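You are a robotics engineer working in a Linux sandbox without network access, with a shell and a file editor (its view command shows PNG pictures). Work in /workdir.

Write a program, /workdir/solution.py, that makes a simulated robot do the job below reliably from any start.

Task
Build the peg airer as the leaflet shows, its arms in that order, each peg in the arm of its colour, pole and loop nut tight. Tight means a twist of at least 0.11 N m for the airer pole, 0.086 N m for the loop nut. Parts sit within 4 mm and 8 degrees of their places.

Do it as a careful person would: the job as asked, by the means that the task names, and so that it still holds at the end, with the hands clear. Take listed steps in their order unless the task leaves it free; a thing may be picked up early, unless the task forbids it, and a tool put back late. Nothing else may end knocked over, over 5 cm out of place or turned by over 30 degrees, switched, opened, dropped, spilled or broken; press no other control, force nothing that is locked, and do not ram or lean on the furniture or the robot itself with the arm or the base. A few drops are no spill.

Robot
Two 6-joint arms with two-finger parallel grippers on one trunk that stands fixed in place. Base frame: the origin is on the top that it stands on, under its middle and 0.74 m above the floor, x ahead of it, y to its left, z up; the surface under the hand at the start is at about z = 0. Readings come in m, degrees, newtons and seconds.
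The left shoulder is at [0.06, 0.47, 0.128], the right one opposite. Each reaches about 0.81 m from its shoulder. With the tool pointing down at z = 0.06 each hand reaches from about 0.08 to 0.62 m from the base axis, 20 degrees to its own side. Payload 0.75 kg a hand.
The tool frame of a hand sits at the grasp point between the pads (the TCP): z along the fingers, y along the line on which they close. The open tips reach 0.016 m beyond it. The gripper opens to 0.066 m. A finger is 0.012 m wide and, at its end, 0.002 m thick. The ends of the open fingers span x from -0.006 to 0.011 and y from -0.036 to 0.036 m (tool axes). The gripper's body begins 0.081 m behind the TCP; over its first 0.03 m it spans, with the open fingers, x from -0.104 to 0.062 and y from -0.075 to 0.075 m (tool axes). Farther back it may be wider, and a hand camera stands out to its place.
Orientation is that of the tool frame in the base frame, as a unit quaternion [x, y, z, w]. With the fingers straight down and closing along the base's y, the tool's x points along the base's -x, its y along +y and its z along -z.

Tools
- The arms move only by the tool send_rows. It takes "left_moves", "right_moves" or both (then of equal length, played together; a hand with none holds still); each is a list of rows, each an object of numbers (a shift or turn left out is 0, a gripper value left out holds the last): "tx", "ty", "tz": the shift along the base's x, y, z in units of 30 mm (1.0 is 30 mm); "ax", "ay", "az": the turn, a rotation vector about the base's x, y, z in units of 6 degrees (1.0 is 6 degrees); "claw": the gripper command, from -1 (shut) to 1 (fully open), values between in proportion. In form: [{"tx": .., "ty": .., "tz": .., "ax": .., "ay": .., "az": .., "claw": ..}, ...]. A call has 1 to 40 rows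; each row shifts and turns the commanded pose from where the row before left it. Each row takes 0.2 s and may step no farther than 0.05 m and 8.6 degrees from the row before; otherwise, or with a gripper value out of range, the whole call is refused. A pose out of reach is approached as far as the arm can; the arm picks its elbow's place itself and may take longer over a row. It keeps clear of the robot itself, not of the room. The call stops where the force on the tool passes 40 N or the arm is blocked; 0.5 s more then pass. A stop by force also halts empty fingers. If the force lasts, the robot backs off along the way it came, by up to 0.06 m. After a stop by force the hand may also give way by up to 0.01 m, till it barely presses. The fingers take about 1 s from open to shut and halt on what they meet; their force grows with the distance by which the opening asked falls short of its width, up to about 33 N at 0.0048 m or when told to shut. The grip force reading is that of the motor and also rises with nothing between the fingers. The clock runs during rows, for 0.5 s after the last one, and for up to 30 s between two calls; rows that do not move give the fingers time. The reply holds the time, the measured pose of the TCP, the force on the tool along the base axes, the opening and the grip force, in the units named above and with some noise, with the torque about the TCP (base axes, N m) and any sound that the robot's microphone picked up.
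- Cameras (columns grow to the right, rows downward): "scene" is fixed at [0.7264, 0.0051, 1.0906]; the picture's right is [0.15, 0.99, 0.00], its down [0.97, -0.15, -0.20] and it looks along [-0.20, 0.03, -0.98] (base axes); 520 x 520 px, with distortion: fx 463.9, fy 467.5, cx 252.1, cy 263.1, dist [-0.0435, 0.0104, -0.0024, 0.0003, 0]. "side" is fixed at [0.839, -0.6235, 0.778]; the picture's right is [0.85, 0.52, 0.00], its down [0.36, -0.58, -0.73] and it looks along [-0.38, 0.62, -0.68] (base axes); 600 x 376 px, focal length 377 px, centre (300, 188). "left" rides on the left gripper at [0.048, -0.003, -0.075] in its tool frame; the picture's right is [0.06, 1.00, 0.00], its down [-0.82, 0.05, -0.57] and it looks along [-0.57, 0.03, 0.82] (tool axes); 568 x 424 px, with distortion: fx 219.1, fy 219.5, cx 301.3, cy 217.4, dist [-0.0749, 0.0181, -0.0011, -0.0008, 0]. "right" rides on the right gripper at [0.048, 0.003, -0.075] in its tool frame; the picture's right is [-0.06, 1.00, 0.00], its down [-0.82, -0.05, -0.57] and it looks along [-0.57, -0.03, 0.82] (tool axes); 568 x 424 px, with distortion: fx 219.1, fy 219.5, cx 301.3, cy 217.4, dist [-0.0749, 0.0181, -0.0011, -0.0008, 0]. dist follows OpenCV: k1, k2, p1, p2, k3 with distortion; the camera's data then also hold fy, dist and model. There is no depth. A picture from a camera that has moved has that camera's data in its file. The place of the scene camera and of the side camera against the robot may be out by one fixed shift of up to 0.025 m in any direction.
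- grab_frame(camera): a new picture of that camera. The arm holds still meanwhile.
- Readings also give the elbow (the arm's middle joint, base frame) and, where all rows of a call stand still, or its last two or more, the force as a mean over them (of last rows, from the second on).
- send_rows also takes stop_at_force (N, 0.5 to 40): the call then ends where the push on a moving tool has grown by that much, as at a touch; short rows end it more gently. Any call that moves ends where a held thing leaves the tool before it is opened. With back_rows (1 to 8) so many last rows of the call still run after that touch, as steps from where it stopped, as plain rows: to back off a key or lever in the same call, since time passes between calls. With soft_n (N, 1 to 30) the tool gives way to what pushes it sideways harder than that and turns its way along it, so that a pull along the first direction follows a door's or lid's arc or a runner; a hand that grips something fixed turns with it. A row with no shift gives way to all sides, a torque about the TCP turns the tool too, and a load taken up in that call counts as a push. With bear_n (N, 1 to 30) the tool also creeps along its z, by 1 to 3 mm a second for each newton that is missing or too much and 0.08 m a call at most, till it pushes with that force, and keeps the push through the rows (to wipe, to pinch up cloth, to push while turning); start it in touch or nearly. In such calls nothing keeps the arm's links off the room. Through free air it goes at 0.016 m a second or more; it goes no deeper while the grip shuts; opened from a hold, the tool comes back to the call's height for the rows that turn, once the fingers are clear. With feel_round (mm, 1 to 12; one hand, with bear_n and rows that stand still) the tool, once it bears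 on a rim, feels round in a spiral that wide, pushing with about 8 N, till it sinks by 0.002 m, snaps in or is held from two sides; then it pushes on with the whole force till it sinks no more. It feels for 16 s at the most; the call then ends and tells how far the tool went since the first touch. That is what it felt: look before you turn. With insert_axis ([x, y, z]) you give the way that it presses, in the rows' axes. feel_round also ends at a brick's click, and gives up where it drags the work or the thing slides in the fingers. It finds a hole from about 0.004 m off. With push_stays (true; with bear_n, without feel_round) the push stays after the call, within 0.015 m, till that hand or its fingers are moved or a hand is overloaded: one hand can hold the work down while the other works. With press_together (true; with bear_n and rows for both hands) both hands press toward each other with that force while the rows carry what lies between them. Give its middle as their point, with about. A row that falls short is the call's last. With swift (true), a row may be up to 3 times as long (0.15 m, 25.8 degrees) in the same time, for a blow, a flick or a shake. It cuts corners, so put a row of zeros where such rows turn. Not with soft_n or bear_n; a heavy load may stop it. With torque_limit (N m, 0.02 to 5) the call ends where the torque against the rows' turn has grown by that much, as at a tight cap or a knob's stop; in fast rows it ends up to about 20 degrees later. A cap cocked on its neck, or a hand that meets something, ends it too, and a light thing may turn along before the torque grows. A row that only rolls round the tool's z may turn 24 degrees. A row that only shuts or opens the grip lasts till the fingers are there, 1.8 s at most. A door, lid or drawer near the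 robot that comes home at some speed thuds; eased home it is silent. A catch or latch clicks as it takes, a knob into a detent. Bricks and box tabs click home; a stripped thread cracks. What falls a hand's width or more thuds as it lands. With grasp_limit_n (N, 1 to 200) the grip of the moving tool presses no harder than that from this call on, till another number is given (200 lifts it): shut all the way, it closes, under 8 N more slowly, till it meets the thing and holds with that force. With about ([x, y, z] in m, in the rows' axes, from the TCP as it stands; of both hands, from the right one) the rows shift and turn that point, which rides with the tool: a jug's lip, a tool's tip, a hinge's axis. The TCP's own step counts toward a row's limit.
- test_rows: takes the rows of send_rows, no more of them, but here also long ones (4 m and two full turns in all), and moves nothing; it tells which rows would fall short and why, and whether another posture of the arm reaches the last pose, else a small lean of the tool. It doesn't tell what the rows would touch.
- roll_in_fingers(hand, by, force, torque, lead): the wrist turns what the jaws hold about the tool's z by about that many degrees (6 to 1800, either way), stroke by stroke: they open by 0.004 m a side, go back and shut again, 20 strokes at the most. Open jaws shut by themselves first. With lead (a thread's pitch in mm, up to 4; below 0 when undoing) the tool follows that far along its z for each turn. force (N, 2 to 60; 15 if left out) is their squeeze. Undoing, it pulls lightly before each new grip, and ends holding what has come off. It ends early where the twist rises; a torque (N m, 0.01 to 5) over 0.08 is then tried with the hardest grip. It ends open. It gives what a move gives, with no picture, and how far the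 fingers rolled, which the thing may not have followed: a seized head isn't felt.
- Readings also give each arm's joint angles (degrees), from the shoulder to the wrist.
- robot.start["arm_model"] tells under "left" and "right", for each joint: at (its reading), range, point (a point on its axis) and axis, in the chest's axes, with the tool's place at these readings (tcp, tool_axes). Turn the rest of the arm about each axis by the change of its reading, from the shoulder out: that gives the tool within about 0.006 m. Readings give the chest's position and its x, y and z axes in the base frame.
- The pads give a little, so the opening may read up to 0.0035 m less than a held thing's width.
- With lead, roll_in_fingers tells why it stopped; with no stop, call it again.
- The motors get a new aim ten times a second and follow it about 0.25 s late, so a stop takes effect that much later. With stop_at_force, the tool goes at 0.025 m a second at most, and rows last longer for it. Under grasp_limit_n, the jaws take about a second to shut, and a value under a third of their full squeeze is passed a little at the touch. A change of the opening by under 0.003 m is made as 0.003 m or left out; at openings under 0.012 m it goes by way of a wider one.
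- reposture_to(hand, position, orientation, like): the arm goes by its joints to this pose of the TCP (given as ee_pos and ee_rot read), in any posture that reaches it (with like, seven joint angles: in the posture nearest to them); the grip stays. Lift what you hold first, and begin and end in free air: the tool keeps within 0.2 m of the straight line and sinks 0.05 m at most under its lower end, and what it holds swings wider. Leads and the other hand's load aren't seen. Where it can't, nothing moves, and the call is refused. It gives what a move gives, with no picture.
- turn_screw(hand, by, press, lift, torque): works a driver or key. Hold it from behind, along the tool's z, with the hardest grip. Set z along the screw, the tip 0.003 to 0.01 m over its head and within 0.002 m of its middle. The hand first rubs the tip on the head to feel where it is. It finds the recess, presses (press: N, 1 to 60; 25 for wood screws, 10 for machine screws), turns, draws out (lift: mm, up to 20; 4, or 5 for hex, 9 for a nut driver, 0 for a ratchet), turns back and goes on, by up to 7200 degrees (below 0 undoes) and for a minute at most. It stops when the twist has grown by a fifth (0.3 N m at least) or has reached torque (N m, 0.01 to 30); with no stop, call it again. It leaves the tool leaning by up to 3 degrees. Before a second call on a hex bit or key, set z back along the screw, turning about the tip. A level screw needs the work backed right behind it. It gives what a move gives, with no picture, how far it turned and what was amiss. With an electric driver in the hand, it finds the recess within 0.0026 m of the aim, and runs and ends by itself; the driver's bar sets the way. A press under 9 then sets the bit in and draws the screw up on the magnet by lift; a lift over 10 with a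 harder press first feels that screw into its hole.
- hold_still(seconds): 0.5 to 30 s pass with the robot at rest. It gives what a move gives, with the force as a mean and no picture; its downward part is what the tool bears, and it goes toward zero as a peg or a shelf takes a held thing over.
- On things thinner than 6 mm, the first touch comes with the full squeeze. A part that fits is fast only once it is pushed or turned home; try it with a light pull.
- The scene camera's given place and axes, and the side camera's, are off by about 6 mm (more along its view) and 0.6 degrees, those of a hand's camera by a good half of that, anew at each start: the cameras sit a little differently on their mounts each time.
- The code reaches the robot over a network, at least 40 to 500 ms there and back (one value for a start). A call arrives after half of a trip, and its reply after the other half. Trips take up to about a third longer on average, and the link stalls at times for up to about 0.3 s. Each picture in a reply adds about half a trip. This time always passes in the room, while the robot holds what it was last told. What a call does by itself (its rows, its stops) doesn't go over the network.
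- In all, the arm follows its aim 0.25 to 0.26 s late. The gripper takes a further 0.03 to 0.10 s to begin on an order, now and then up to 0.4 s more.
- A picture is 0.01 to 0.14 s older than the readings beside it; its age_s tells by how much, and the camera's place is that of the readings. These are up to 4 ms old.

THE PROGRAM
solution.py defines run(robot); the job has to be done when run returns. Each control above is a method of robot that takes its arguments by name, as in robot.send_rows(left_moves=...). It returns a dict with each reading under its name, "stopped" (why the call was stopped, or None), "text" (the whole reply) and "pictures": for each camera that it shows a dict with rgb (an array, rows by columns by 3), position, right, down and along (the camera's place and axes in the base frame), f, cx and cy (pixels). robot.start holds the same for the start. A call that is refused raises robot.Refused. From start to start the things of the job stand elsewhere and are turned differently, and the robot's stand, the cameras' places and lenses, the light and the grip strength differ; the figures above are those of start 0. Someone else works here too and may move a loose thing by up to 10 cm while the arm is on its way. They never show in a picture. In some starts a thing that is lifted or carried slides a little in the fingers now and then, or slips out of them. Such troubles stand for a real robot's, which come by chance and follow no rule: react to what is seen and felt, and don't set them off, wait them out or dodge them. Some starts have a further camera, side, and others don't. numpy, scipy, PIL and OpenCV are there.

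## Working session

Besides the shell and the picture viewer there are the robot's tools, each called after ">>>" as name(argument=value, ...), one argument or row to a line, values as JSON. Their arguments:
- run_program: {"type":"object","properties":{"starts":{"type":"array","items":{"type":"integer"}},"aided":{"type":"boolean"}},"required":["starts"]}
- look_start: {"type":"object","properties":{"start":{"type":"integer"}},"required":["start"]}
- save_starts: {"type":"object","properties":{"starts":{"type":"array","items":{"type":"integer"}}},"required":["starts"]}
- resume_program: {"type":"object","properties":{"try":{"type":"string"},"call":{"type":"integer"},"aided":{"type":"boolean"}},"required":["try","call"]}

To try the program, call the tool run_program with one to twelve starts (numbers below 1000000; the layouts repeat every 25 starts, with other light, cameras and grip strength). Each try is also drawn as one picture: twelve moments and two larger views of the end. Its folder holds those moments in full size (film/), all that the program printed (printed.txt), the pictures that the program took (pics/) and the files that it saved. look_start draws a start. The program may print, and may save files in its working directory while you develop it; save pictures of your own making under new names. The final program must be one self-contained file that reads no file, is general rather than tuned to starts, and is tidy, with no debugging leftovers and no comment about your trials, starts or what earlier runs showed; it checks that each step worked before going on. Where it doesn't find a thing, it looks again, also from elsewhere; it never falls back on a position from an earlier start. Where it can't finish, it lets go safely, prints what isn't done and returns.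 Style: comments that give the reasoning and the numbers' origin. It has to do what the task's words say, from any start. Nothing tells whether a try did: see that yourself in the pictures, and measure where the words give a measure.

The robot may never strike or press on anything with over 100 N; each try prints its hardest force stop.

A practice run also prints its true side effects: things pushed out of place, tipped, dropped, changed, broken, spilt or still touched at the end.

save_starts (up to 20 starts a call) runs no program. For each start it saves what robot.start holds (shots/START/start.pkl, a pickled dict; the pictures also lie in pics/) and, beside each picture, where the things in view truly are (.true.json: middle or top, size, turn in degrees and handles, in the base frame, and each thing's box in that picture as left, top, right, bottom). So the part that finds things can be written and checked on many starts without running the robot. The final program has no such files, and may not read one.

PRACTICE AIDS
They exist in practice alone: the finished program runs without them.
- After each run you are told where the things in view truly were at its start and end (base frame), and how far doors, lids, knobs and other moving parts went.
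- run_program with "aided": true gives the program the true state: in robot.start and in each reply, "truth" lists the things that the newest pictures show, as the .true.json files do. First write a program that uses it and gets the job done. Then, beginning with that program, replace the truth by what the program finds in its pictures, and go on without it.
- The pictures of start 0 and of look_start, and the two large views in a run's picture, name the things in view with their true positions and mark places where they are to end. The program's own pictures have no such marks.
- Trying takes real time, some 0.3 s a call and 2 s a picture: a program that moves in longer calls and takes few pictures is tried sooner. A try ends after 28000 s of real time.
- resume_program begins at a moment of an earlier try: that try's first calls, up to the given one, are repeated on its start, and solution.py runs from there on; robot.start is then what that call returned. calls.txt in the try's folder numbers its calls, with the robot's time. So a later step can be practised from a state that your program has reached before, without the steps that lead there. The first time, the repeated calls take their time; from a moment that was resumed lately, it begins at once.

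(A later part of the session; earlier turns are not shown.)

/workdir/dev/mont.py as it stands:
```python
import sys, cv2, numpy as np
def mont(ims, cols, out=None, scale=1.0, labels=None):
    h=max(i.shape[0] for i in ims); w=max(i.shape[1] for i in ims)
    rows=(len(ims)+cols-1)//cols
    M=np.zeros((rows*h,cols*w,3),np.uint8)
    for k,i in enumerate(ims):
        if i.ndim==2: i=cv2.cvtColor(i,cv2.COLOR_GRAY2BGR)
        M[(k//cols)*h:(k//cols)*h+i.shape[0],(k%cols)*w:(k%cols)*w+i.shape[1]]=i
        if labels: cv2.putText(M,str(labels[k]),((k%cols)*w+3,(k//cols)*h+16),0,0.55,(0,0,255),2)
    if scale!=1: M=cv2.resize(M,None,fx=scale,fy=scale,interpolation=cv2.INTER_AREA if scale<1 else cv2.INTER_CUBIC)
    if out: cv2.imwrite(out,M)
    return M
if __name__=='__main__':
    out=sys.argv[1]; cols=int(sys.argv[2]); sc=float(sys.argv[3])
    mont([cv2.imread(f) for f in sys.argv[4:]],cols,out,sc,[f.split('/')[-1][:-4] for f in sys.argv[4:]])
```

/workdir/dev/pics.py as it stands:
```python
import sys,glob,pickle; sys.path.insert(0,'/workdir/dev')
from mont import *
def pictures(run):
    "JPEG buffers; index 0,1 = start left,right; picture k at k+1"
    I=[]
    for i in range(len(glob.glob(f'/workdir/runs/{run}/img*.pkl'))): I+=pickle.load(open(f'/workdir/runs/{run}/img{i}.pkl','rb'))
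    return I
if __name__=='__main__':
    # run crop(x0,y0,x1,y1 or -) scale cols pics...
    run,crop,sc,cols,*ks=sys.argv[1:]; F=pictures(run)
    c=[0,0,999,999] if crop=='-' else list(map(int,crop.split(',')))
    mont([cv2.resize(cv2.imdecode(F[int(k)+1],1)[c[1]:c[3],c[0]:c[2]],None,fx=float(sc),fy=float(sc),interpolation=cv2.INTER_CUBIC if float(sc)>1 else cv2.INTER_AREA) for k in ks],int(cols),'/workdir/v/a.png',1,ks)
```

>>> run_program(
  starts=[400,404,405,406,412,414,415,416,417,418,422,423],
)

```text
start 400: the program ran to its end; ended at 1827 s after 1008 calls; force stops 0; side effects: none; picture: runs/044_start400/film.png
truly, at the start (base frame, m): airer foot middle [0.453, -0.029, 0.016], turned 98.0 degrees; airer hub middle [0.498, 0.26, 0.023], turned 90.0 degrees; red airer arm middle [0.566, -0.303, 0.022], turned 106.0 degrees; red swivel peg middle [0.361, 0.416, 0.038], turned 125.0 degrees; yellow airer arm middle [0.436, -0.341, 0.022], turned 106.0 degrees; yellow swivel peg middle [0.47, 0.176, 0.038], turned -161.0 degrees; green airer arm middle [0.522, -0.316, 0.022], turned 106.0 degrees; green swivel peg middle [0.352, 0.276, 0.038], turned -100.0 degrees; blue airer arm middle [0.393, -0.353, 0.022], turned 106.0 degrees; blue swivel peg middle [0.374, 0.186, 0.038], turned 95.0 degrees; pink airer arm middle [0.479, -0.328, 0.022], turned 106.0 degrees; pink swivel peg middle [0.651, 0.227, 0.038], turned 109.0 degrees; clamp disc middle [0.58, 0.26, 0.01], turned 90.0 degrees; airer pole middle [0.495, 0.39, 0.08], turned 90.0 degrees; loop nut middle [0.58, 0.38, 0.029], turned 90.0 degrees; airer leaflet middle [0.175, 0.01, 0.133], turned 84.0 degrees
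truly, at the end (base frame, m): airer foot middle [0.398, 0.062, 0.016], turned 99.0 degrees; airer hub middle [0.397, 0.062, 0.129], turned 135.0 degrees; red airer arm middle [0.478, 0.022, 0.132], turned -26.0 degrees; red swivel peg middle [0.532, -0.005, 0.123], turned 146.0 degrees; yellow airer arm middle [0.461, 0.126, 0.132], turned 46.0 degrees; yellow swivel peg middle [0.503, 0.169, 0.123], turned -86.0 degrees; green airer arm middle [0.356, 0.142, 0.132], turned 117.0 degrees; green swivel peg middle [0.329, 0.195, 0.122], turned -78.0 degrees; blue airer arm middle [0.309, 0.046, 0.132], turned -170.0 degrees; blue swivel peg middle [0.25, 0.035, 0.122], turned -87.0 degrees; pink airer arm middle [0.384, -0.027, 0.132], turned -98.0 degrees; pink swivel peg middle [0.376, -0.087, 0.122], turned 129.0 degrees; clamp disc middle [0.397, 0.062, 0.154], turned -134.0 degrees; airer pole middle [0.398, 0.062, 0.096], turned 77.0 degrees; loop nut middle [0.398, 0.062, 0.185], turned 36.0 degrees; airer parts tray middle [0.51, 0.323, 0.037], turned 90.0 degrees
The white pole is screwed down with 0.27 N m.
The white nut is screwed down with 0.31 N m.
[]

start 404: the program ran to its end; ended at 1660 s after 907 calls; force stops 0; side effects: none; picture: runs/044_start404/film.png
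truly, at the start (base frame, m): airer foot middle [0.444, -0.008, 0.016], turned 110.0 degrees; airer hub middle [0.498, 0.26, 0.023], turned 90.0 degrees; red airer arm middle [0.606, -0.344, 0.022], turned 102.0 degrees; red swivel peg middle [0.477, 0.163, 0.038], turned 125.0 degrees; yellow airer arm middle [0.474, -0.373, 0.022], turned 102.0 degrees; yellow swivel peg middle [0.67, 0.169, 0.038], turned -108.0 degrees; green airer arm middle [0.562, -0.354, 0.022], turned 102.0 degrees; green swivel peg middle [0.354, 0.374, 0.038], turned -65.0 degrees; blue airer arm middle [0.43, -0.383, 0.022], turned 102.0 degrees; blue swivel peg middle [0.665, 0.097, 0.038], turned -144.0 degrees; pink airer arm middle [0.518, -0.363, 0.022], turned 102.0 degrees; pink swivel peg middle [0.36, 0.277, 0.038], turned 159.0 degrees; clamp disc middle [0.58, 0.26, 0.01], turned 90.0 degrees; airer pole middle [0.495, 0.39, 0.08], turned 90.0 degrees; loop nut middle [0.58, 0.38, 0.029], turned 90.0 degrees; airer leaflet middle [0.183, 0.018, 0.133], turned 90.0 degrees
truly, at the end (base frame, m): airer foot middle [0.398, 0.063, 0.016], turned 113.0 degrees; airer hub middle [0.397, 0.063, 0.129], turned 142.0 degrees; red airer arm middle [0.482, 0.032, 0.132], turned -20.0 degrees; red swivel peg middle [0.539, 0.012, 0.122], turned -114.0 degrees; yellow airer arm middle [0.455, 0.133, 0.132], turned 50.0 degrees; yellow swivel peg middle [0.493, 0.179, 0.122], turned -127.0 degrees; green airer arm middle [0.348, 0.138, 0.132], turned 123.0 degrees; green swivel peg middle [0.315, 0.188, 0.122], turned -110.0 degrees; blue airer arm middle [0.311, 0.04, 0.132], turned -165.0 degrees; blue swivel peg middle [0.252, 0.024, 0.123], turned 147.0 degrees; pink airer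 arm middle [0.394, -0.027, 0.132], turned -92.0 degrees; pink swivel peg middle [0.391, -0.087, 0.123], turned -174.0 degrees; clamp disc middle [0.398, 0.063, 0.154], turned 110.0 degrees; airer pole middle [0.398, 0.063, 0.096], turned 99.0 degrees; loop nut middle [0.398, 0.063, 0.185], turned 46.0 degrees; airer parts tray middle [0.511, 0.317, 0.037], turned 91.0 degrees
The white pole is screwed down with 0.28 N m.
The white nut is screwed down with 0.28 N m.
[]

start 405: the program ran to its end; ended at 1799 s after 1080 calls; force stops 0; side effects: none; picture: runs/044_start405/film.png
truly, at the start (base frame, m): airer foot middle [0.459, 0.034, 0.016], turned 72.0 degrees; airer hub middle [0.525, 0.248, 0.023], turned 86.0 degrees; red airer arm middle [0.547, -0.373, 0.022], turned 82.0 degrees; red swivel peg middle [0.342, 0.16, 0.038], turned 0.0 degrees; yellow airer arm middle [0.413, -0.354, 0.022], turned 82.0 degrees; yellow swivel peg middle [0.347, 0.241, 0.038], turned 43.0 degrees; green airer arm middle [0.502, -0.367, 0.022], turned 82.0 degrees; green swivel peg middle [0.536, 0.436, 0.038], turned -81.0 degrees; blue airer arm middle [0.368, -0.348, 0.022], turned 82.0 degrees; blue swivel peg middle [0.482, 0.184, 0.038], turned -3.0 degrees; pink airer arm middle [0.458, -0.36, 0.022], turned 82.0 degrees; pink swivel peg middle [0.434, 0.474, 0.038], turned -73.0 degrees; clamp disc middle [0.607, 0.243, 0.01], turned 86.0 degrees; airer pole middle [0.531, 0.378, 0.08], turned 86.0 degrees; loop nut middle [0.615, 0.363, 0.029], turned 86.0 degrees; airer leaflet middle [0.189, 0.011, 0.133], turned 90.0 degrees
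truly, at the end (base frame, m): airer foot middle [0.404, 0.076, 0.016], turned 69.0 degrees; airer hub middle [0.404, 0.076, 0.129], turned 140.0 degrees; red airer arm middle [0.488, 0.043, 0.132], turned -22.0 degrees; red swivel peg middle [0.544, 0.021, 0.122], turned 161.0 degrees; yellow airer arm middle [0.463, 0.145, 0.132], turned 50.0 degrees; yellow swivel peg middle [0.501, 0.191, 0.122], turned 141.0 degrees; green airer arm middle [0.357, 0.152, 0.132], turned 122.0 degrees; green swivel peg middle [0.326, 0.204, 0.122], turned -116.0 degrees; blue airer arm middle [0.317, 0.055, 0.132], turned -166.0 degrees; blue swivel peg middle [0.258, 0.04, 0.122], turned 100.0 degrees; pink airer arm middle [0.398, -0.014, 0.132], turned -94.0 degrees; pink swivel peg middle [0.393, -0.074, 0.122], turned -12.0 degrees; clamp disc middle [0.404, 0.076, 0.154], turned -29.0 degrees; airer pole middle [0.404, 0.076, 0.096], turned -177.0 degrees; loop nut middle [0.404, 0.076, 0.185], turned 0.0 degrees; airer arm tray middle [0.469, -0.366, 0.012], turned 82.0 degrees
The white pole is screwed down with 0.29 N m.
The white nut is screwed down with 0.33 N m.
['TROUBLE the green arm left the fingers']

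start 406: the program ran to its end; ended at 1782 s after 1053 calls; force stops 2, the hardest at 40 N; side effects: none; picture: runs/044_start406/film.png
truly, at the start (base frame, m): airer foot middle [0.439, -0.037, 0.016], turned 84.0 degrees; airer hub middle [0.498, 0.21, 0.023], turned 90.0 degrees; red airer arm middle [0.556, -0.423, 0.022], turned 74.0 degrees; red swivel peg middle [0.566, 0.112, 0.038], turned 78.0 degrees; yellow airer arm middle [0.426, -0.386, 0.022], turned 74.0 degrees; yellow swivel peg middle [0.415, 0.143, 0.038], turned 30.0 degrees; green airer arm middle [0.512, -0.411, 0.022], turned 74.0 degrees; green swivel peg middle [0.666, 0.347, 0.038], turned -111.0 degrees; blue airer arm middle [0.383, -0.374, 0.022], turned 74.0 degrees; blue swivel peg middle [0.349, 0.125, 0.038], turned 66.0 degrees; pink airer arm middle [0.469, -0.399, 0.022], turned 74.0 degrees; pink swivel peg middle [0.665, 0.294, 0.038], turned 43.0 degrees; clamp disc middle [0.58, 0.21, 0.01], turned 90.0 degrees; airer pole middle [0.495, 0.34, 0.08], turned 90.0 degrees; loop nut middle [0.58, 0.33, 0.029], turned 90.0 degrees; airer leaflet middle [0.187, -0.066, 0.133], turned 92.0 degrees
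truly, at the end (base frame, m): airer foot middle [0.399, 0.068, 0.016], turned 74.0 degrees; airer hub middle [0.4, 0.068, 0.129], turned -77.0 degrees; red airer arm middle [0.481, 0.031, 0.132], turned -24.0 degrees; red swivel peg middle [0.536, 0.007, 0.122], turned 127.0 degrees; yellow airer arm middle [0.459, 0.135, 0.132], turned 48.0 degrees; yellow swivel peg middle [0.5, 0.18, 0.122], turned 65.0 degrees; green airer arm middle [0.355, 0.146, 0.132], turned 119.0 degrees; green swivel peg middle [0.326, 0.199, 0.122], turned -124.0 degrees; blue airer arm middle [0.312, 0.047, 0.132], turned -167.0 degrees; blue swivel peg middle [0.253, 0.034, 0.122], turned 6.0 degrees; pink airer arm middle [0.391, -0.022, 0.132], turned -95.0 degrees; pink swivel peg middle [0.386, -0.082, 0.122], turned 53.0 degrees; clamp disc middle [0.399, 0.069, 0.154], turned -115.0 degrees; airer pole middle [0.399, 0.068, 0.096], turned 59.0 degrees; loop nut middle [0.399, 0.068, 0.185], turned -130.0 degrees; airer arm tray middle [0.48, -0.405, 0.012], turned 74.0 degrees
The white pole is screwed down with 0.34 N m.
The white nut is screwed down with 0.32 N m.
['TROUBLE the left arm cannot follow a line', 'TROUBLE the right arm was stopped', 'TROUBLE the left arm was stopped']

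start 412: the program ran to its end; ended at 2125 s after 1050 calls; force stops 0; side effects: none; picture: runs/044_start412/film.png
truly, at the start (base frame, m): airer foot middle [0.475, 0.002, 0.016], turned 98.0 degrees; airer hub middle [0.498, 0.26, 0.023], turned 90.0 degrees; red airer arm middle [0.582, -0.32, 0.022], turned 82.0 degrees; red swivel peg middle [0.63, 0.185, 0.038], turned 67.0 degrees; yellow airer arm middle [0.448, -0.301, 0.022], turned 82.0 degrees; yellow swivel peg middle [0.579, 0.472, 0.038], turned -60.0 degrees; green airer arm middle [0.537, -0.314, 0.022], turned 82.0 degrees; green swivel peg middle [0.445, 0.17, 0.038], turned 105.0 degrees; blue airer arm middle [0.404, -0.294, 0.022], turned 82.0 degrees; blue swivel peg middle [0.415, 0.479, 0.038], turned 98.0 degrees; pink airer arm middle [0.493, -0.307, 0.022], turned 82.0 degrees; pink swivel peg middle [0.581, 0.173, 0.038], turned -150.0 degrees; clamp disc middle [0.58, 0.26, 0.01], turned 90.0 degrees; airer pole middle [0.495, 0.39, 0.08], turned 90.0 degrees; loop nut middle [0.58, 0.38, 0.029], turned 90.0 degrees; airer leaflet middle [0.176, 0.02, 0.133], turned 89.0 degrees
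truly, at the end (base frame, m): airer foot middle [0.389, 0.056, 0.016], turned 97.0 degrees; airer hub middle [0.389, 0.056, 0.129], turned -77.0 degrees; red airer arm middle [0.472, 0.021, 0.132], turned -23.0 degrees; red swivel peg middle [0.527, -0.002, 0.122], turned 92.0 degrees; yellow airer arm middle [0.447, 0.124, 0.132], turned 49.0 degrees; yellow swivel peg middle [0.487, 0.17, 0.122], turned -118.0 degrees; green airer arm middle [0.343, 0.134, 0.132], turned 120.0 degrees; green swivel peg middle [0.313, 0.186, 0.122], turned 106.0 degrees; blue airer arm middle [0.301, 0.035, 0.132], turned -167.0 degrees; blue swivel peg middle [0.242, 0.021, 0.122], turned 38.0 degrees; pink airer arm middle [0.381, -0.033, 0.132], turned -95.0 degrees; pink swivel peg middle [0.377, -0.094, 0.122], turned -102.0 degrees; clamp disc middle [0.389, 0.056, 0.154], turned -166.0 degrees; airer pole middle [0.389, 0.056, 0.096], turned -46.0 degrees; loop nut middle [0.389, 0.056, 0.185], turned -48.0 degrees; airer parts tray middle [0.506, 0.322, 0.037], turned 89.0 degrees
The white pole is screwed down with 0.28 N m.
The white nut is screwed down with 0.37 N m.
[]

start 414: the program ran to its end; ended at 1820 s after 1021 calls; force stops 0; side effects: none; picture: runs/044_start414/film.png
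truly, at the start (base frame, m): airer foot middle [0.484, 0.069, 0.016], turned 95.0 degrees; airer hub middle [0.498, 0.31, 0.023], turned 90.0 degrees; red airer arm middle [0.574, -0.27, 0.022], turned 90.0 degrees; red swivel peg middle [0.329, 0.414, 0.038], turned -119.0 degrees; yellow airer arm middle [0.439, -0.271, 0.022], turned 90.0 degrees; yellow swivel peg middle [0.678, 0.187, 0.009], turned 128.0 degrees; green airer arm middle [0.529, -0.27, 0.022], turned 90.0 degrees; green swivel peg middle [0.318, 0.495, 0.038], turned -62.0 degrees; blue airer arm middle [0.394, -0.271, 0.022], turned 90.0 degrees; blue swivel peg middle [0.686, 0.32, 0.038], turned 151.0 degrees; pink airer arm middle [0.484, -0.27, 0.022], turned 90.0 degrees; pink swivel peg middle [0.478, 0.222, 0.038], turned -7.0 degrees; clamp disc middle [0.58, 0.31, 0.01], turned 90.0 degrees; airer pole middle [0.495, 0.44, 0.08], turned 90.0 degrees; loop nut middle [0.58, 0.43, 0.029], turned 90.0 degrees; airer leaflet middle [0.201, 0.087, 0.133], turned 85.0 degrees
truly, at the end (base frame, m): airer foot middle [0.415, 0.071, 0.016], turned 95.0 degrees; airer hub middle [0.415, 0.071, 0.129], turned -149.0 degrees; red airer arm middle [0.499, 0.037, 0.132], turned -22.0 degrees; red swivel peg middle [0.554, 0.014, 0.122], turned 109.0 degrees; yellow airer arm middle [0.474, 0.14, 0.132], turned 50.0 degrees; yellow swivel peg middle [0.513, 0.186, 0.122], turned 121.0 degrees; green airer arm middle [0.368, 0.147, 0.132], turned 122.0 degrees; green swivel peg middle [0.336, 0.198, 0.122], turned -145.0 degrees; blue airer arm middle [0.328, 0.05, 0.132], turned -167.0 degrees; blue swivel peg middle [0.269, 0.036, 0.122], turned 21.0 degrees; pink airer arm middle [0.409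, -0.018, 0.132], turned -94.0 degrees; pink swivel peg middle [0.405, -0.078, 0.122], turned 7.0 degrees; clamp disc middle [0.415, 0.071, 0.154], turned -155.0 degrees; airer pole middle [0.415, 0.071, 0.096], turned 101.0 degrees; loop nut middle [0.415, 0.071, 0.185], turned 40.0 degrees; airer parts tray middle [0.509, 0.37, 0.037], turned 90.0 degrees
The white pole is screwed down with 0.30 N m.
The white nut is screwed down with 0.29 N m.
[]

start 415: the program ran to its end; ended at 1944 s after 1048 calls; force stops 0; side effects: none; picture: runs/044_start415/film.png
truly, at the start (base frame, m): airer foot middle [0.477, -0.049, 0.016], turned 67.0 degrees; airer hub middle [0.53, 0.203, 0.023], turned 95.0 degrees; red airer arm middle [0.582, -0.37, 0.022], turned 100.0 degrees; red swivel peg middle [0.49, 0.444, 0.038], turned -127.0 degrees; yellow airer arm middle [0.449, -0.394, 0.022], turned 100.0 degrees; yellow swivel peg middle [0.356, 0.198, 0.038], turned -171.0 degrees; green airer arm middle [0.538, -0.378, 0.022], turned 100.0 degrees; green swivel peg middle [0.683, 0.345, 0.038], turned -45.0 degrees; blue airer arm middle [0.405, -0.402, 0.022], turned 100.0 degrees; blue swivel peg middle [0.333, 0.346, 0.038], turned -136.0 degrees; pink airer arm middle [0.494, -0.386, 0.022], turned 100.0 degrees; pink swivel peg middle [0.326, 0.403, 0.038], turned 9.0 degrees; clamp disc middle [0.611, 0.21, 0.01], turned 95.0 degrees; airer pole middle [0.515, 0.332, 0.08], turned 95.0 degrees; loop nut middle [0.601, 0.33, 0.029], turned 95.0 degrees; airer leaflet middle [0.193, -0.031, 0.133], turned 90.0 degrees
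truly, at the end (base frame, m): airer foot middle [0.407, 0.059, 0.016], turned 71.0 degrees; airer hub middle [0.407, 0.059, 0.129], turned 138.0 degrees; red airer arm middle [0.49, 0.024, 0.132], turned -23.0 degrees; red swivel peg middle [0.545, 0.0, 0.122], turned -66.0 degrees; yellow airer arm middle [0.466, 0.127, 0.132], turned 49.0 degrees; yellow swivel peg middle [0.506, 0.173, 0.122], turned 171.0 degrees; green airer arm middle [0.36, 0.136, 0.132], turned 121.0 degrees; green swivel peg middle [0.329, 0.188, 0.122], turned -128.0 degrees; blue airer arm middle [0.32, 0.039, 0.132], turned -167.0 degrees; blue swivel peg middle [0.26, 0.025, 0.123], turned 175.0 degrees; pink airer arm middle [0.4, -0.03, 0.132], turned -94.0 degrees; pink swivel peg middle [0.395, -0.09, 0.122], turned -99.0 degrees; clamp disc middle [0.407, 0.059, 0.154], turned -153.0 degrees; airer pole middle [0.407, 0.059, 0.096], turned -177.0 degrees; loop nut middle [0.407, 0.059, 0.185], turned 132.0 degrees; airer arm tray middle [0.506, -0.387, 0.012], turned 100.0 degrees
The white pole is screwed down with 0.31 N m.
The white nut is screwed down with 0.28 N m.
[]

start 416: the program ran to its end; ended at 1489 s after 942 calls; force stops 0; side effects: none; picture: runs/044_start416/film.png
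truly, at the start (base frame, m): airer foot middle [0.492, 0.029, 0.016], turned 120.0 degrees; airer hub middle [0.498, 0.26, 0.023], turned 90.0 degrees; red airer arm middle [0.576, -0.33, 0.022], turned 77.0 degrees; red swivel peg middle [0.364, 0.233, 0.038], turned -15.0 degrees; yellow airer arm middle [0.444, -0.3, 0.022], turned 77.0 degrees; yellow swivel peg middle [0.328, 0.456, 0.038], turned 47.0 degrees; green airer arm middle [0.532, -0.32, 0.022], turned 77.0 degrees; green swivel peg middle [0.654, 0.39, 0.016], turned 61.0 degrees; blue airer arm middle [0.4, -0.291, 0.022], turned 77.0 degrees; blue swivel peg middle [0.354, 0.298, 0.038], turned 57.0 degrees; pink airer arm middle [0.488, -0.31, 0.022], turned 77.0 degrees; pink swivel peg middle [0.597, 0.464, 0.038], turned 151.0 degrees; clamp disc middle [0.58, 0.26, 0.01], turned 90.0 degrees; airer pole middle [0.495, 0.39, 0.08], turned 90.0 degrees; loop nut middle [0.58, 0.38, 0.029], turned 90.0 degrees; airer leaflet middle [0.18, 0.029, 0.133], turned 92.0 degrees
truly, at the end (base frame, m): airer foot middle [0.392, 0.057, 0.016], turned 120.0 degrees; airer hub middle [0.392, 0.057, 0.129], turned 142.0 degrees; red airer arm middle [0.477, 0.027, 0.132], turned -20.0 degrees; red swivel peg middle [0.534, 0.006, 0.122], turned 73.0 degrees; yellow airer arm middle [0.447, 0.128, 0.132], turned 52.0 degrees; yellow swivel peg middle [0.484, 0.176, 0.122], turned 16.0 degrees; green airer arm middle [0.342, 0.131, 0.132], turned 125.0 degrees; green swivel peg middle [0.308, 0.18, 0.122], turned -36.0 degrees; blue airer arm middle [0.306, 0.031, 0.132], turned -163.0 degrees; blue swivel peg middle [0.249, 0.013, 0.122], turned -59.0 degrees; pink airer arm middle [0.39, -0.033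, 0.132], turned -92.0 degrees; pink swivel peg middle [0.388, -0.093, 0.122], turned 23.0 degrees; clamp disc middle [0.392, 0.057, 0.154], turned -95.0 degrees; airer pole middle [0.392, 0.057, 0.096], turned 95.0 degrees; loop nut middle [0.392, 0.057, 0.185], turned -153.0 degrees; airer parts tray middle [0.508, 0.32, 0.037], turned 91.0 degrees
The white pole is screwed down with 0.27 N m.
The white nut is screwed down with 0.30 N m.
[]

start 417: the program ran to its end; ended at 1968 s after 1012 calls; force stops 0; side effects: none; picture: runs/044_start417/film.png
truly, at the start (base frame, m): airer foot middle [0.463, 0.016, 0.016], turned 93.0 degrees; airer hub middle [0.519, 0.302, 0.023], turned 90.0 degrees; red airer arm middle [0.57, -0.291, 0.022], turned 82.0 degrees; red swivel peg middle [0.662, 0.412, 0.017], turned 115.0 degrees; yellow airer arm middle [0.437, -0.272, 0.022], turned 82.0 degrees; yellow swivel peg middle [0.349, 0.218, 0.038], turned -176.0 degrees; green airer arm middle [0.526, -0.284, 0.022], turned 82.0 degrees; green swivel peg middle [0.663, 0.365, 0.017], turned 120.0 degrees; blue airer arm middle [0.392, -0.265, 0.022], turned 82.0 degrees; blue swivel peg middle [0.415, 0.499, 0.038], turned -16.0 degrees; pink airer arm middle [0.481, -0.278, 0.022], turned 82.0 degrees; pink swivel peg middle [0.42, 0.234, 0.038], turned -25.0 degrees; clamp disc middle [0.602, 0.302, 0.01], turned 90.0 degrees; airer pole middle [0.517, 0.432, 0.08], turned 90.0 degrees; loop nut middle [0.602, 0.422, 0.029], turned 90.0 degrees; airer leaflet middle [0.182, 0.09, 0.133], turned 97.0 degrees
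truly, at the end (base frame, m): airer foot middle [0.397, 0.063, 0.016], turned 94.0 degrees; airer hub middle [0.397, 0.064, 0.129], turned -3.0 degrees; red airer arm middle [0.481, 0.031, 0.132], turned -21.0 degrees; red swivel peg middle [0.538, 0.01, 0.122], turned 43.0 degrees; yellow airer arm middle [0.455, 0.133, 0.132], turned 50.0 degrees; yellow swivel peg middle [0.493, 0.179, 0.122], turned -65.0 degrees; green airer arm middle [0.35, 0.139, 0.132], turned 122.0 degrees; green swivel peg middle [0.318, 0.191, 0.122], turned 19.0 degrees; blue airer arm middle [0.31, 0.042, 0.132], turned -166.0 degrees; blue swivel peg middle [0.252, 0.028, 0.122], turned -170.0 degrees; pink airer arm middle [0.391, -0.026, 0.132], turned -94.0 degrees; pink swivel peg middle [0.387, -0.086, 0.122], turned -121.0 degrees; clamp disc middle [0.397, 0.063, 0.154], turned 157.0 degrees; airer pole middle [0.397, 0.063, 0.096], turned 132.0 degrees; loop nut middle [0.397, 0.063, 0.185], turned -130.0 degrees; airer parts tray middle [0.432, 0.355, 0.037], turned 75.0 degrees
The white pole is screwed down with 0.28 N m.
The white nut is screwed down with 0.32 N m.
[]

start 418: the program ran to its end; ended at 1985 s after 808 calls; force stops 0; side effects: none; picture: runs/044_start418/film.png
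truly, at the start (base frame, m): airer foot middle [0.445, 0.028, 0.016], turned 104.0 degrees; airer hub middle [0.512, 0.248, 0.023], turned 94.0 degrees; red airer arm middle [0.583, -0.302, 0.022], turned 103.0 degrees; red swivel peg middle [0.327, 0.371, 0.038], turned -64.0 degrees; yellow airer arm middle [0.451, -0.332, 0.022], turned 103.0 degrees; yellow swivel peg middle [0.372, 0.238, 0.038], turned -116.0 degrees; green airer arm middle [0.539, -0.312, 0.022], turned 103.0 degrees; green swivel peg middle [0.658, 0.401, 0.038], turned 170.0 degrees; blue airer arm middle [0.407, -0.343, 0.022], turned 103.0 degrees; blue swivel peg middle [0.537, 0.482, 0.038], turned -116.0 degrees; pink airer arm middle [0.495, -0.322, 0.022], turned 103.0 degrees; pink swivel peg middle [0.628, 0.447, 0.038], turned 51.0 degrees; clamp disc middle [0.594, 0.254, 0.01], turned 94.0 degrees; airer pole middle [0.5, 0.378, 0.08], turned 94.0 degrees; loop nut middle [0.586, 0.374, 0.029], turned 94.0 degrees; airer leaflet middle [0.161, -0.027, 0.133], turned 91.0 degrees
truly, at the end (base frame, m): airer foot middle [0.374, 0.04, 0.016], turned 103.0 degrees; airer hub middle [0.375, 0.04, 0.129], turned -141.0 degrees; red airer arm middle [0.38, -0.05, 0.13], turned -87.0 degrees; red swivel peg middle [0.327, 0.371, 0.038], turned -64.0 degrees; yellow airer arm middle [0.291, 0.007, 0.13], turned -159.0 degrees; yellow swivel peg middle [0.372, 0.238, 0.038], turned -116.0 degrees; green airer arm middle [0.423, 0.116, 0.13], turned 57.0 degrees; green swivel peg middle [0.658, 0.401, 0.038], turned 170.0 degrees; blue airer arm middle [0.317, 0.11, 0.13], turned 129.0 degrees; blue swivel peg middle [0.537, 0.482, 0.038], turned -116.0 degrees; pink airer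 arm middle [0.462, 0.017, 0.13], turned -15.0 degrees; pink swivel peg middle [0.628, 0.447, 0.038], turned 51.0 degrees; clamp disc middle [0.374, 0.04, 0.155], turned 103.0 degrees; airer pole middle [0.374, 0.04, 0.096], turned -35.0 degrees; loop nut middle [0.584, 0.374, 0.029], turned 94.0 degrees; airer arm tray middle [0.508, -0.323, 0.012], turned 103.0 degrees
The white pole is screwed down with 0.30 N m.
Stopped, because the white nut is nowhere to be seen.
Not done: the white nut is not fitted.
Not done: the pink peg is not fitted.
Not done: the green peg is not fitted.
Not done: the blue peg is not fitted.
Not done: the yellow peg is not fitted.
Not done: the red peg is not fitted.
['TROUBLE the white nut is nowhere to be seen', 'TROUBLE the white nut is nowhere to be seen', 'TROUBLE the white nut is nowhere to be seen', 'TROUBLE the white nut is nowhere to be seen']

start 422: the program ran to its end; ended at 1918 s after 1085 calls; force stops 1, the hardest at 40 N; side effects: none; picture: runs/044_start422/film.png
truly, at the start (base frame, m): airer foot middle [0.488, -0.021, 0.016], turned 67.0 degrees; airer hub middle [0.51, 0.249, 0.023], turned 84.0 degrees; red airer arm middle [0.575, -0.352, 0.022], turned 82.0 degrees; red swivel peg middle [0.373, 0.237, 0.038], turned -74.0 degrees; yellow airer arm middle [0.441, -0.333, 0.022], turned 82.0 degrees; yellow swivel peg middle [0.377, 0.341, 0.038], turned -44.0 degrees; green airer arm middle [0.53, -0.346, 0.022], turned 82.0 degrees; green swivel peg middle [0.343, 0.174, 0.038], turned 52.0 degrees; blue airer arm middle [0.396, -0.327, 0.022], turned 82.0 degrees; blue swivel peg middle [0.558, 0.437, 0.038], turned 120.0 degrees; pink airer arm middle [0.485, -0.34, 0.022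], turned 82.0 degrees; pink swivel peg middle [0.593, 0.172, 0.016], turned -36.0 degrees; clamp disc middle [0.592, 0.241, 0.01], turned 84.0 degrees; airer pole middle [0.52, 0.379, 0.08], turned 84.0 degrees; loop nut middle [0.604, 0.36, 0.029], turned 84.0 degrees; airer leaflet middle [0.177, 0.03, 0.133], turned 95.0 degrees
truly, at the end (base frame, m): airer foot middle [0.389, 0.053, 0.016], turned 78.0 degrees; airer hub middle [0.388, 0.053, 0.129], turned 146.0 degrees; red airer arm middle [0.475, 0.029, 0.132], turned -16.0 degrees; red swivel peg middle [0.533, 0.013, 0.122], turned -67.0 degrees; yellow airer arm middle [0.438, 0.129, 0.132], turned 57.0 degrees; yellow swivel peg middle [0.471, 0.179, 0.122], turned -47.0 degrees; green airer arm middle [0.333, 0.124, 0.132], turned 128.0 degrees; green swivel peg middle [0.296, 0.171, 0.122], turned 21.0 degrees; blue airer arm middle [0.304, 0.023, 0.132], turned -160.0 degrees; blue swivel peg middle [0.247, 0.002, 0.122], turned -19.0 degrees; pink airer arm middle [0.392, -0.036, 0.132], turned -88.0 degrees; pink swivel peg middle [0.394, -0.097, 0.122], turned -165.0 degrees; clamp disc middle [0.389, 0.053, 0.154], turned -76.0 degrees; airer pole middle [0.389, 0.053, 0.096], turned 69.0 degrees; loop nut middle [0.389, 0.053, 0.185], turned 47.0 degrees; airer arm tray middle [0.497, -0.345, 0.012], turned 82.0 degrees
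The white pole is screwed down with 0.35 N m.
The white nut is screwed down with 0.29 N m.
['TROUBLE the fingers missed the pink peg', 'TROUBLE the right arm was stopped']

start 423: the program ran to its end; ended at 1708 s after 951 calls; force stops 0; side effects: none; picture: runs/044_start423/film.png
truly, at the start (base frame, m): airer foot middle [0.464, -0.042, 0.016], turned 73.0 degrees; airer hub middle [0.485, 0.253, 0.023], turned 92.0 degrees; red airer arm middle [0.589, -0.304, 0.022], turned 84.0 degrees; red swivel peg middle [0.629, 0.152, 0.038], turned 157.0 degrees; yellow airer arm middle [0.455, -0.29, 0.022], turned 84.0 degrees; yellow swivel peg middle [0.319, 0.192, 0.038], turned -110.0 degrees; green airer arm middle [0.544, -0.3, 0.022], turned 84.0 degrees; green swivel peg middle [0.669, 0.224, 0.038], turned -38.0 degrees; blue airer arm middle [0.41, -0.286, 0.022], turned 84.0 degrees; blue swivel peg middle [0.339, 0.444, 0.038], turned -91.0 degrees; pink airer arm middle [0.5, -0.295, 0.022], turned 84.0 degrees; pink swivel peg middle [0.434, 0.446, 0.017], turned -78.0 degrees; clamp disc middle [0.567, 0.257, 0.01], turned 92.0 degrees; airer pole middle [0.477, 0.383, 0.08], turned 92.0 degrees; loop nut middle [0.562, 0.377, 0.029], turned 92.0 degrees; airer leaflet middle [0.172, 0.035, 0.133], turned 86.0 degrees
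truly, at the end (base frame, m): airer foot middle [0.388, 0.051, 0.016], turned 74.0 degrees; airer hub middle [0.388, 0.051, 0.129], turned -77.0 degrees; red airer arm middle [0.47, 0.016, 0.132], turned -23.0 degrees; red swivel peg middle [0.526, -0.007, 0.123], turned 158.0 degrees; yellow airer arm middle [0.447, 0.119, 0.132], turned 48.0 degrees; yellow swivel peg middle [0.487, 0.164, 0.122], turned -47.0 degrees; green airer arm middle [0.341, 0.127, 0.132], turned 121.0 degrees; green swivel peg middle [0.31, 0.179, 0.122], turned -74.0 degrees; blue airer arm middle [0.299, 0.031, 0.132], turned -167.0 degrees; blue swivel peg middle [0.241, 0.018, 0.122], turned 162.0 degrees; pink airer arm middle [0.379, -0.039, 0.132], turned -95.0 degrees; pink swivel peg middle [0.374, -0.099, 0.122], turned -43.0 degrees; clamp disc middle [0.387, 0.05, 0.154], turned -14.0 degrees; airer pole middle [0.388, 0.051, 0.096], turned 116.0 degrees; loop nut middle [0.388, 0.051, 0.185], turned 46.0 degrees; airer parts tray middle [0.492, 0.311, 0.037], turned 93.0 degrees
The white pole is screwed down with 0.32 N m.
The white nut is screwed down with 0.27 N m.
[]
```

```bash
cd /workdir; head -24 runs/044_start418/log.txt | cut -c1-220; grep -n "white nut" runs/044_start418/log.txt | head -20 | cut -c1-200; python3 dev/pics.py 044_start418 - 1 2 8 9 20 21
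```

```text
106 c52 p24 matches 6882 2553 308 9.32
106 c52 p24 leaflet 0.89 16 [ 35.1 76.6 101.3 65.7 35.4] ('pink', 'green', 'blue', 'yellow', 'red')
106 c52 p24 spot [369. 41. 0.]
106 c52 p24 near yellow peg 189.9 False
106 c52 p24 drag [-72.2 6.5 0. ]
106 c52 p24 plan left 2.53 16 114
142 c54 p25 refit slate foot 0.78  58 [ 0.03 -0.36 -0.56 0.08 0.02 -0.02]
146 c56 p25 settle 0 [-0.68 -0.58 0.53]
147 c57 p25 grip slate foot 7.0
162 c68 p26 refit slate foot 0.89  60 [ 2.3 -5.8 0. 0. 0. 0. ]
162 c68 p26 drag [2.2 7. 0. ]
162 c68 p26 plan left 2.12 0 246
166 c70 p27 refit slate foot 0.93  66 [-0.12 -0.13 -0.59 0.04 0.05 0. ]
172 c74 p27 settle 2 [ 0.3 0.4 -1.6]
173 c75 p27 grip slate foot 7.4
185 c86 p28 refit slate foot 0.79  65 [-0.35 0.54 0. 0. 0. 0. ]
185 c86 p28 drag [-3. -5.8 0. ]
185 c86 p28 mount white pole
185 c86 p28 direct white pole 0.88 0 (0.008, False) 0 False
192 c88 p29 refit white pole 0.75  58 [-1.5 -0.2 0. -0. -0. -0. ]
196 c90 p29 settle 0 [ 0.97 0.21 -0.72]
197 c91 p29 grip white pole 20.7
207 c95 p30 refit white pole 0.69 [41, 18, 34] 79 [-1.4 0.1 0.5 -0.1 -0.9 -0. ]
207 c95 p30 refit slate foot 0.81  52 [-0.92 -0.41 -0.04 0. 0. -0.01]
203:785 c460 p79 mount white nut
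204:785 c460 p79 direct white nut 6.14 10 (0.008, False) 0 False
205:795 c462 p80 refit white nut 0.3  52 [-1. 0.6 0. -0. 0. -0.1]
206:795 c462 p80 SEARCH white nut
207:983 c517 p104 TROUBLE the white nut is nowhere to be seen
208:983 c517 p104 mount white nut
209:983 c517 p104 direct white nut 6.37 -10 (0.008, False) 0 False
210:1000 c520 p105 refit white nut 0.29  46 [-1.5 0.1 0. 0. 0. 0.1]
211:1000 c520 p105 SEARCH white nut
212:1180 c574 p129 TROUBLE the white nut is nowhere to be seen
213:1180 c574 p129 mount white nut
214:1180 c574 p129 direct white nut 8.29 5 (0.008, False) 0 False
215:1195 c577 p130 refit white nut 0.42  48 [-1.2 0.4 0. 0. 0. -0.1]
216:1195 c577 p130 SEARCH white nut
217:1374 c631 p154 TROUBLE the white nut is nowhere to be seen
218:1374 c631 p154 mount white nut
219:1374 c631 p154 direct white nut 8.3 10 (0.008, False) 3 False
220:1390 c634 p155 refit white nut 0.47  46 [-0.9 0.26 0. -0. 0. -0.9 ]
221:1390 c634 p155 SEARCH white nut
222:1576 c689 p179 TROUBLE the white nut is nowhere to be seen
```

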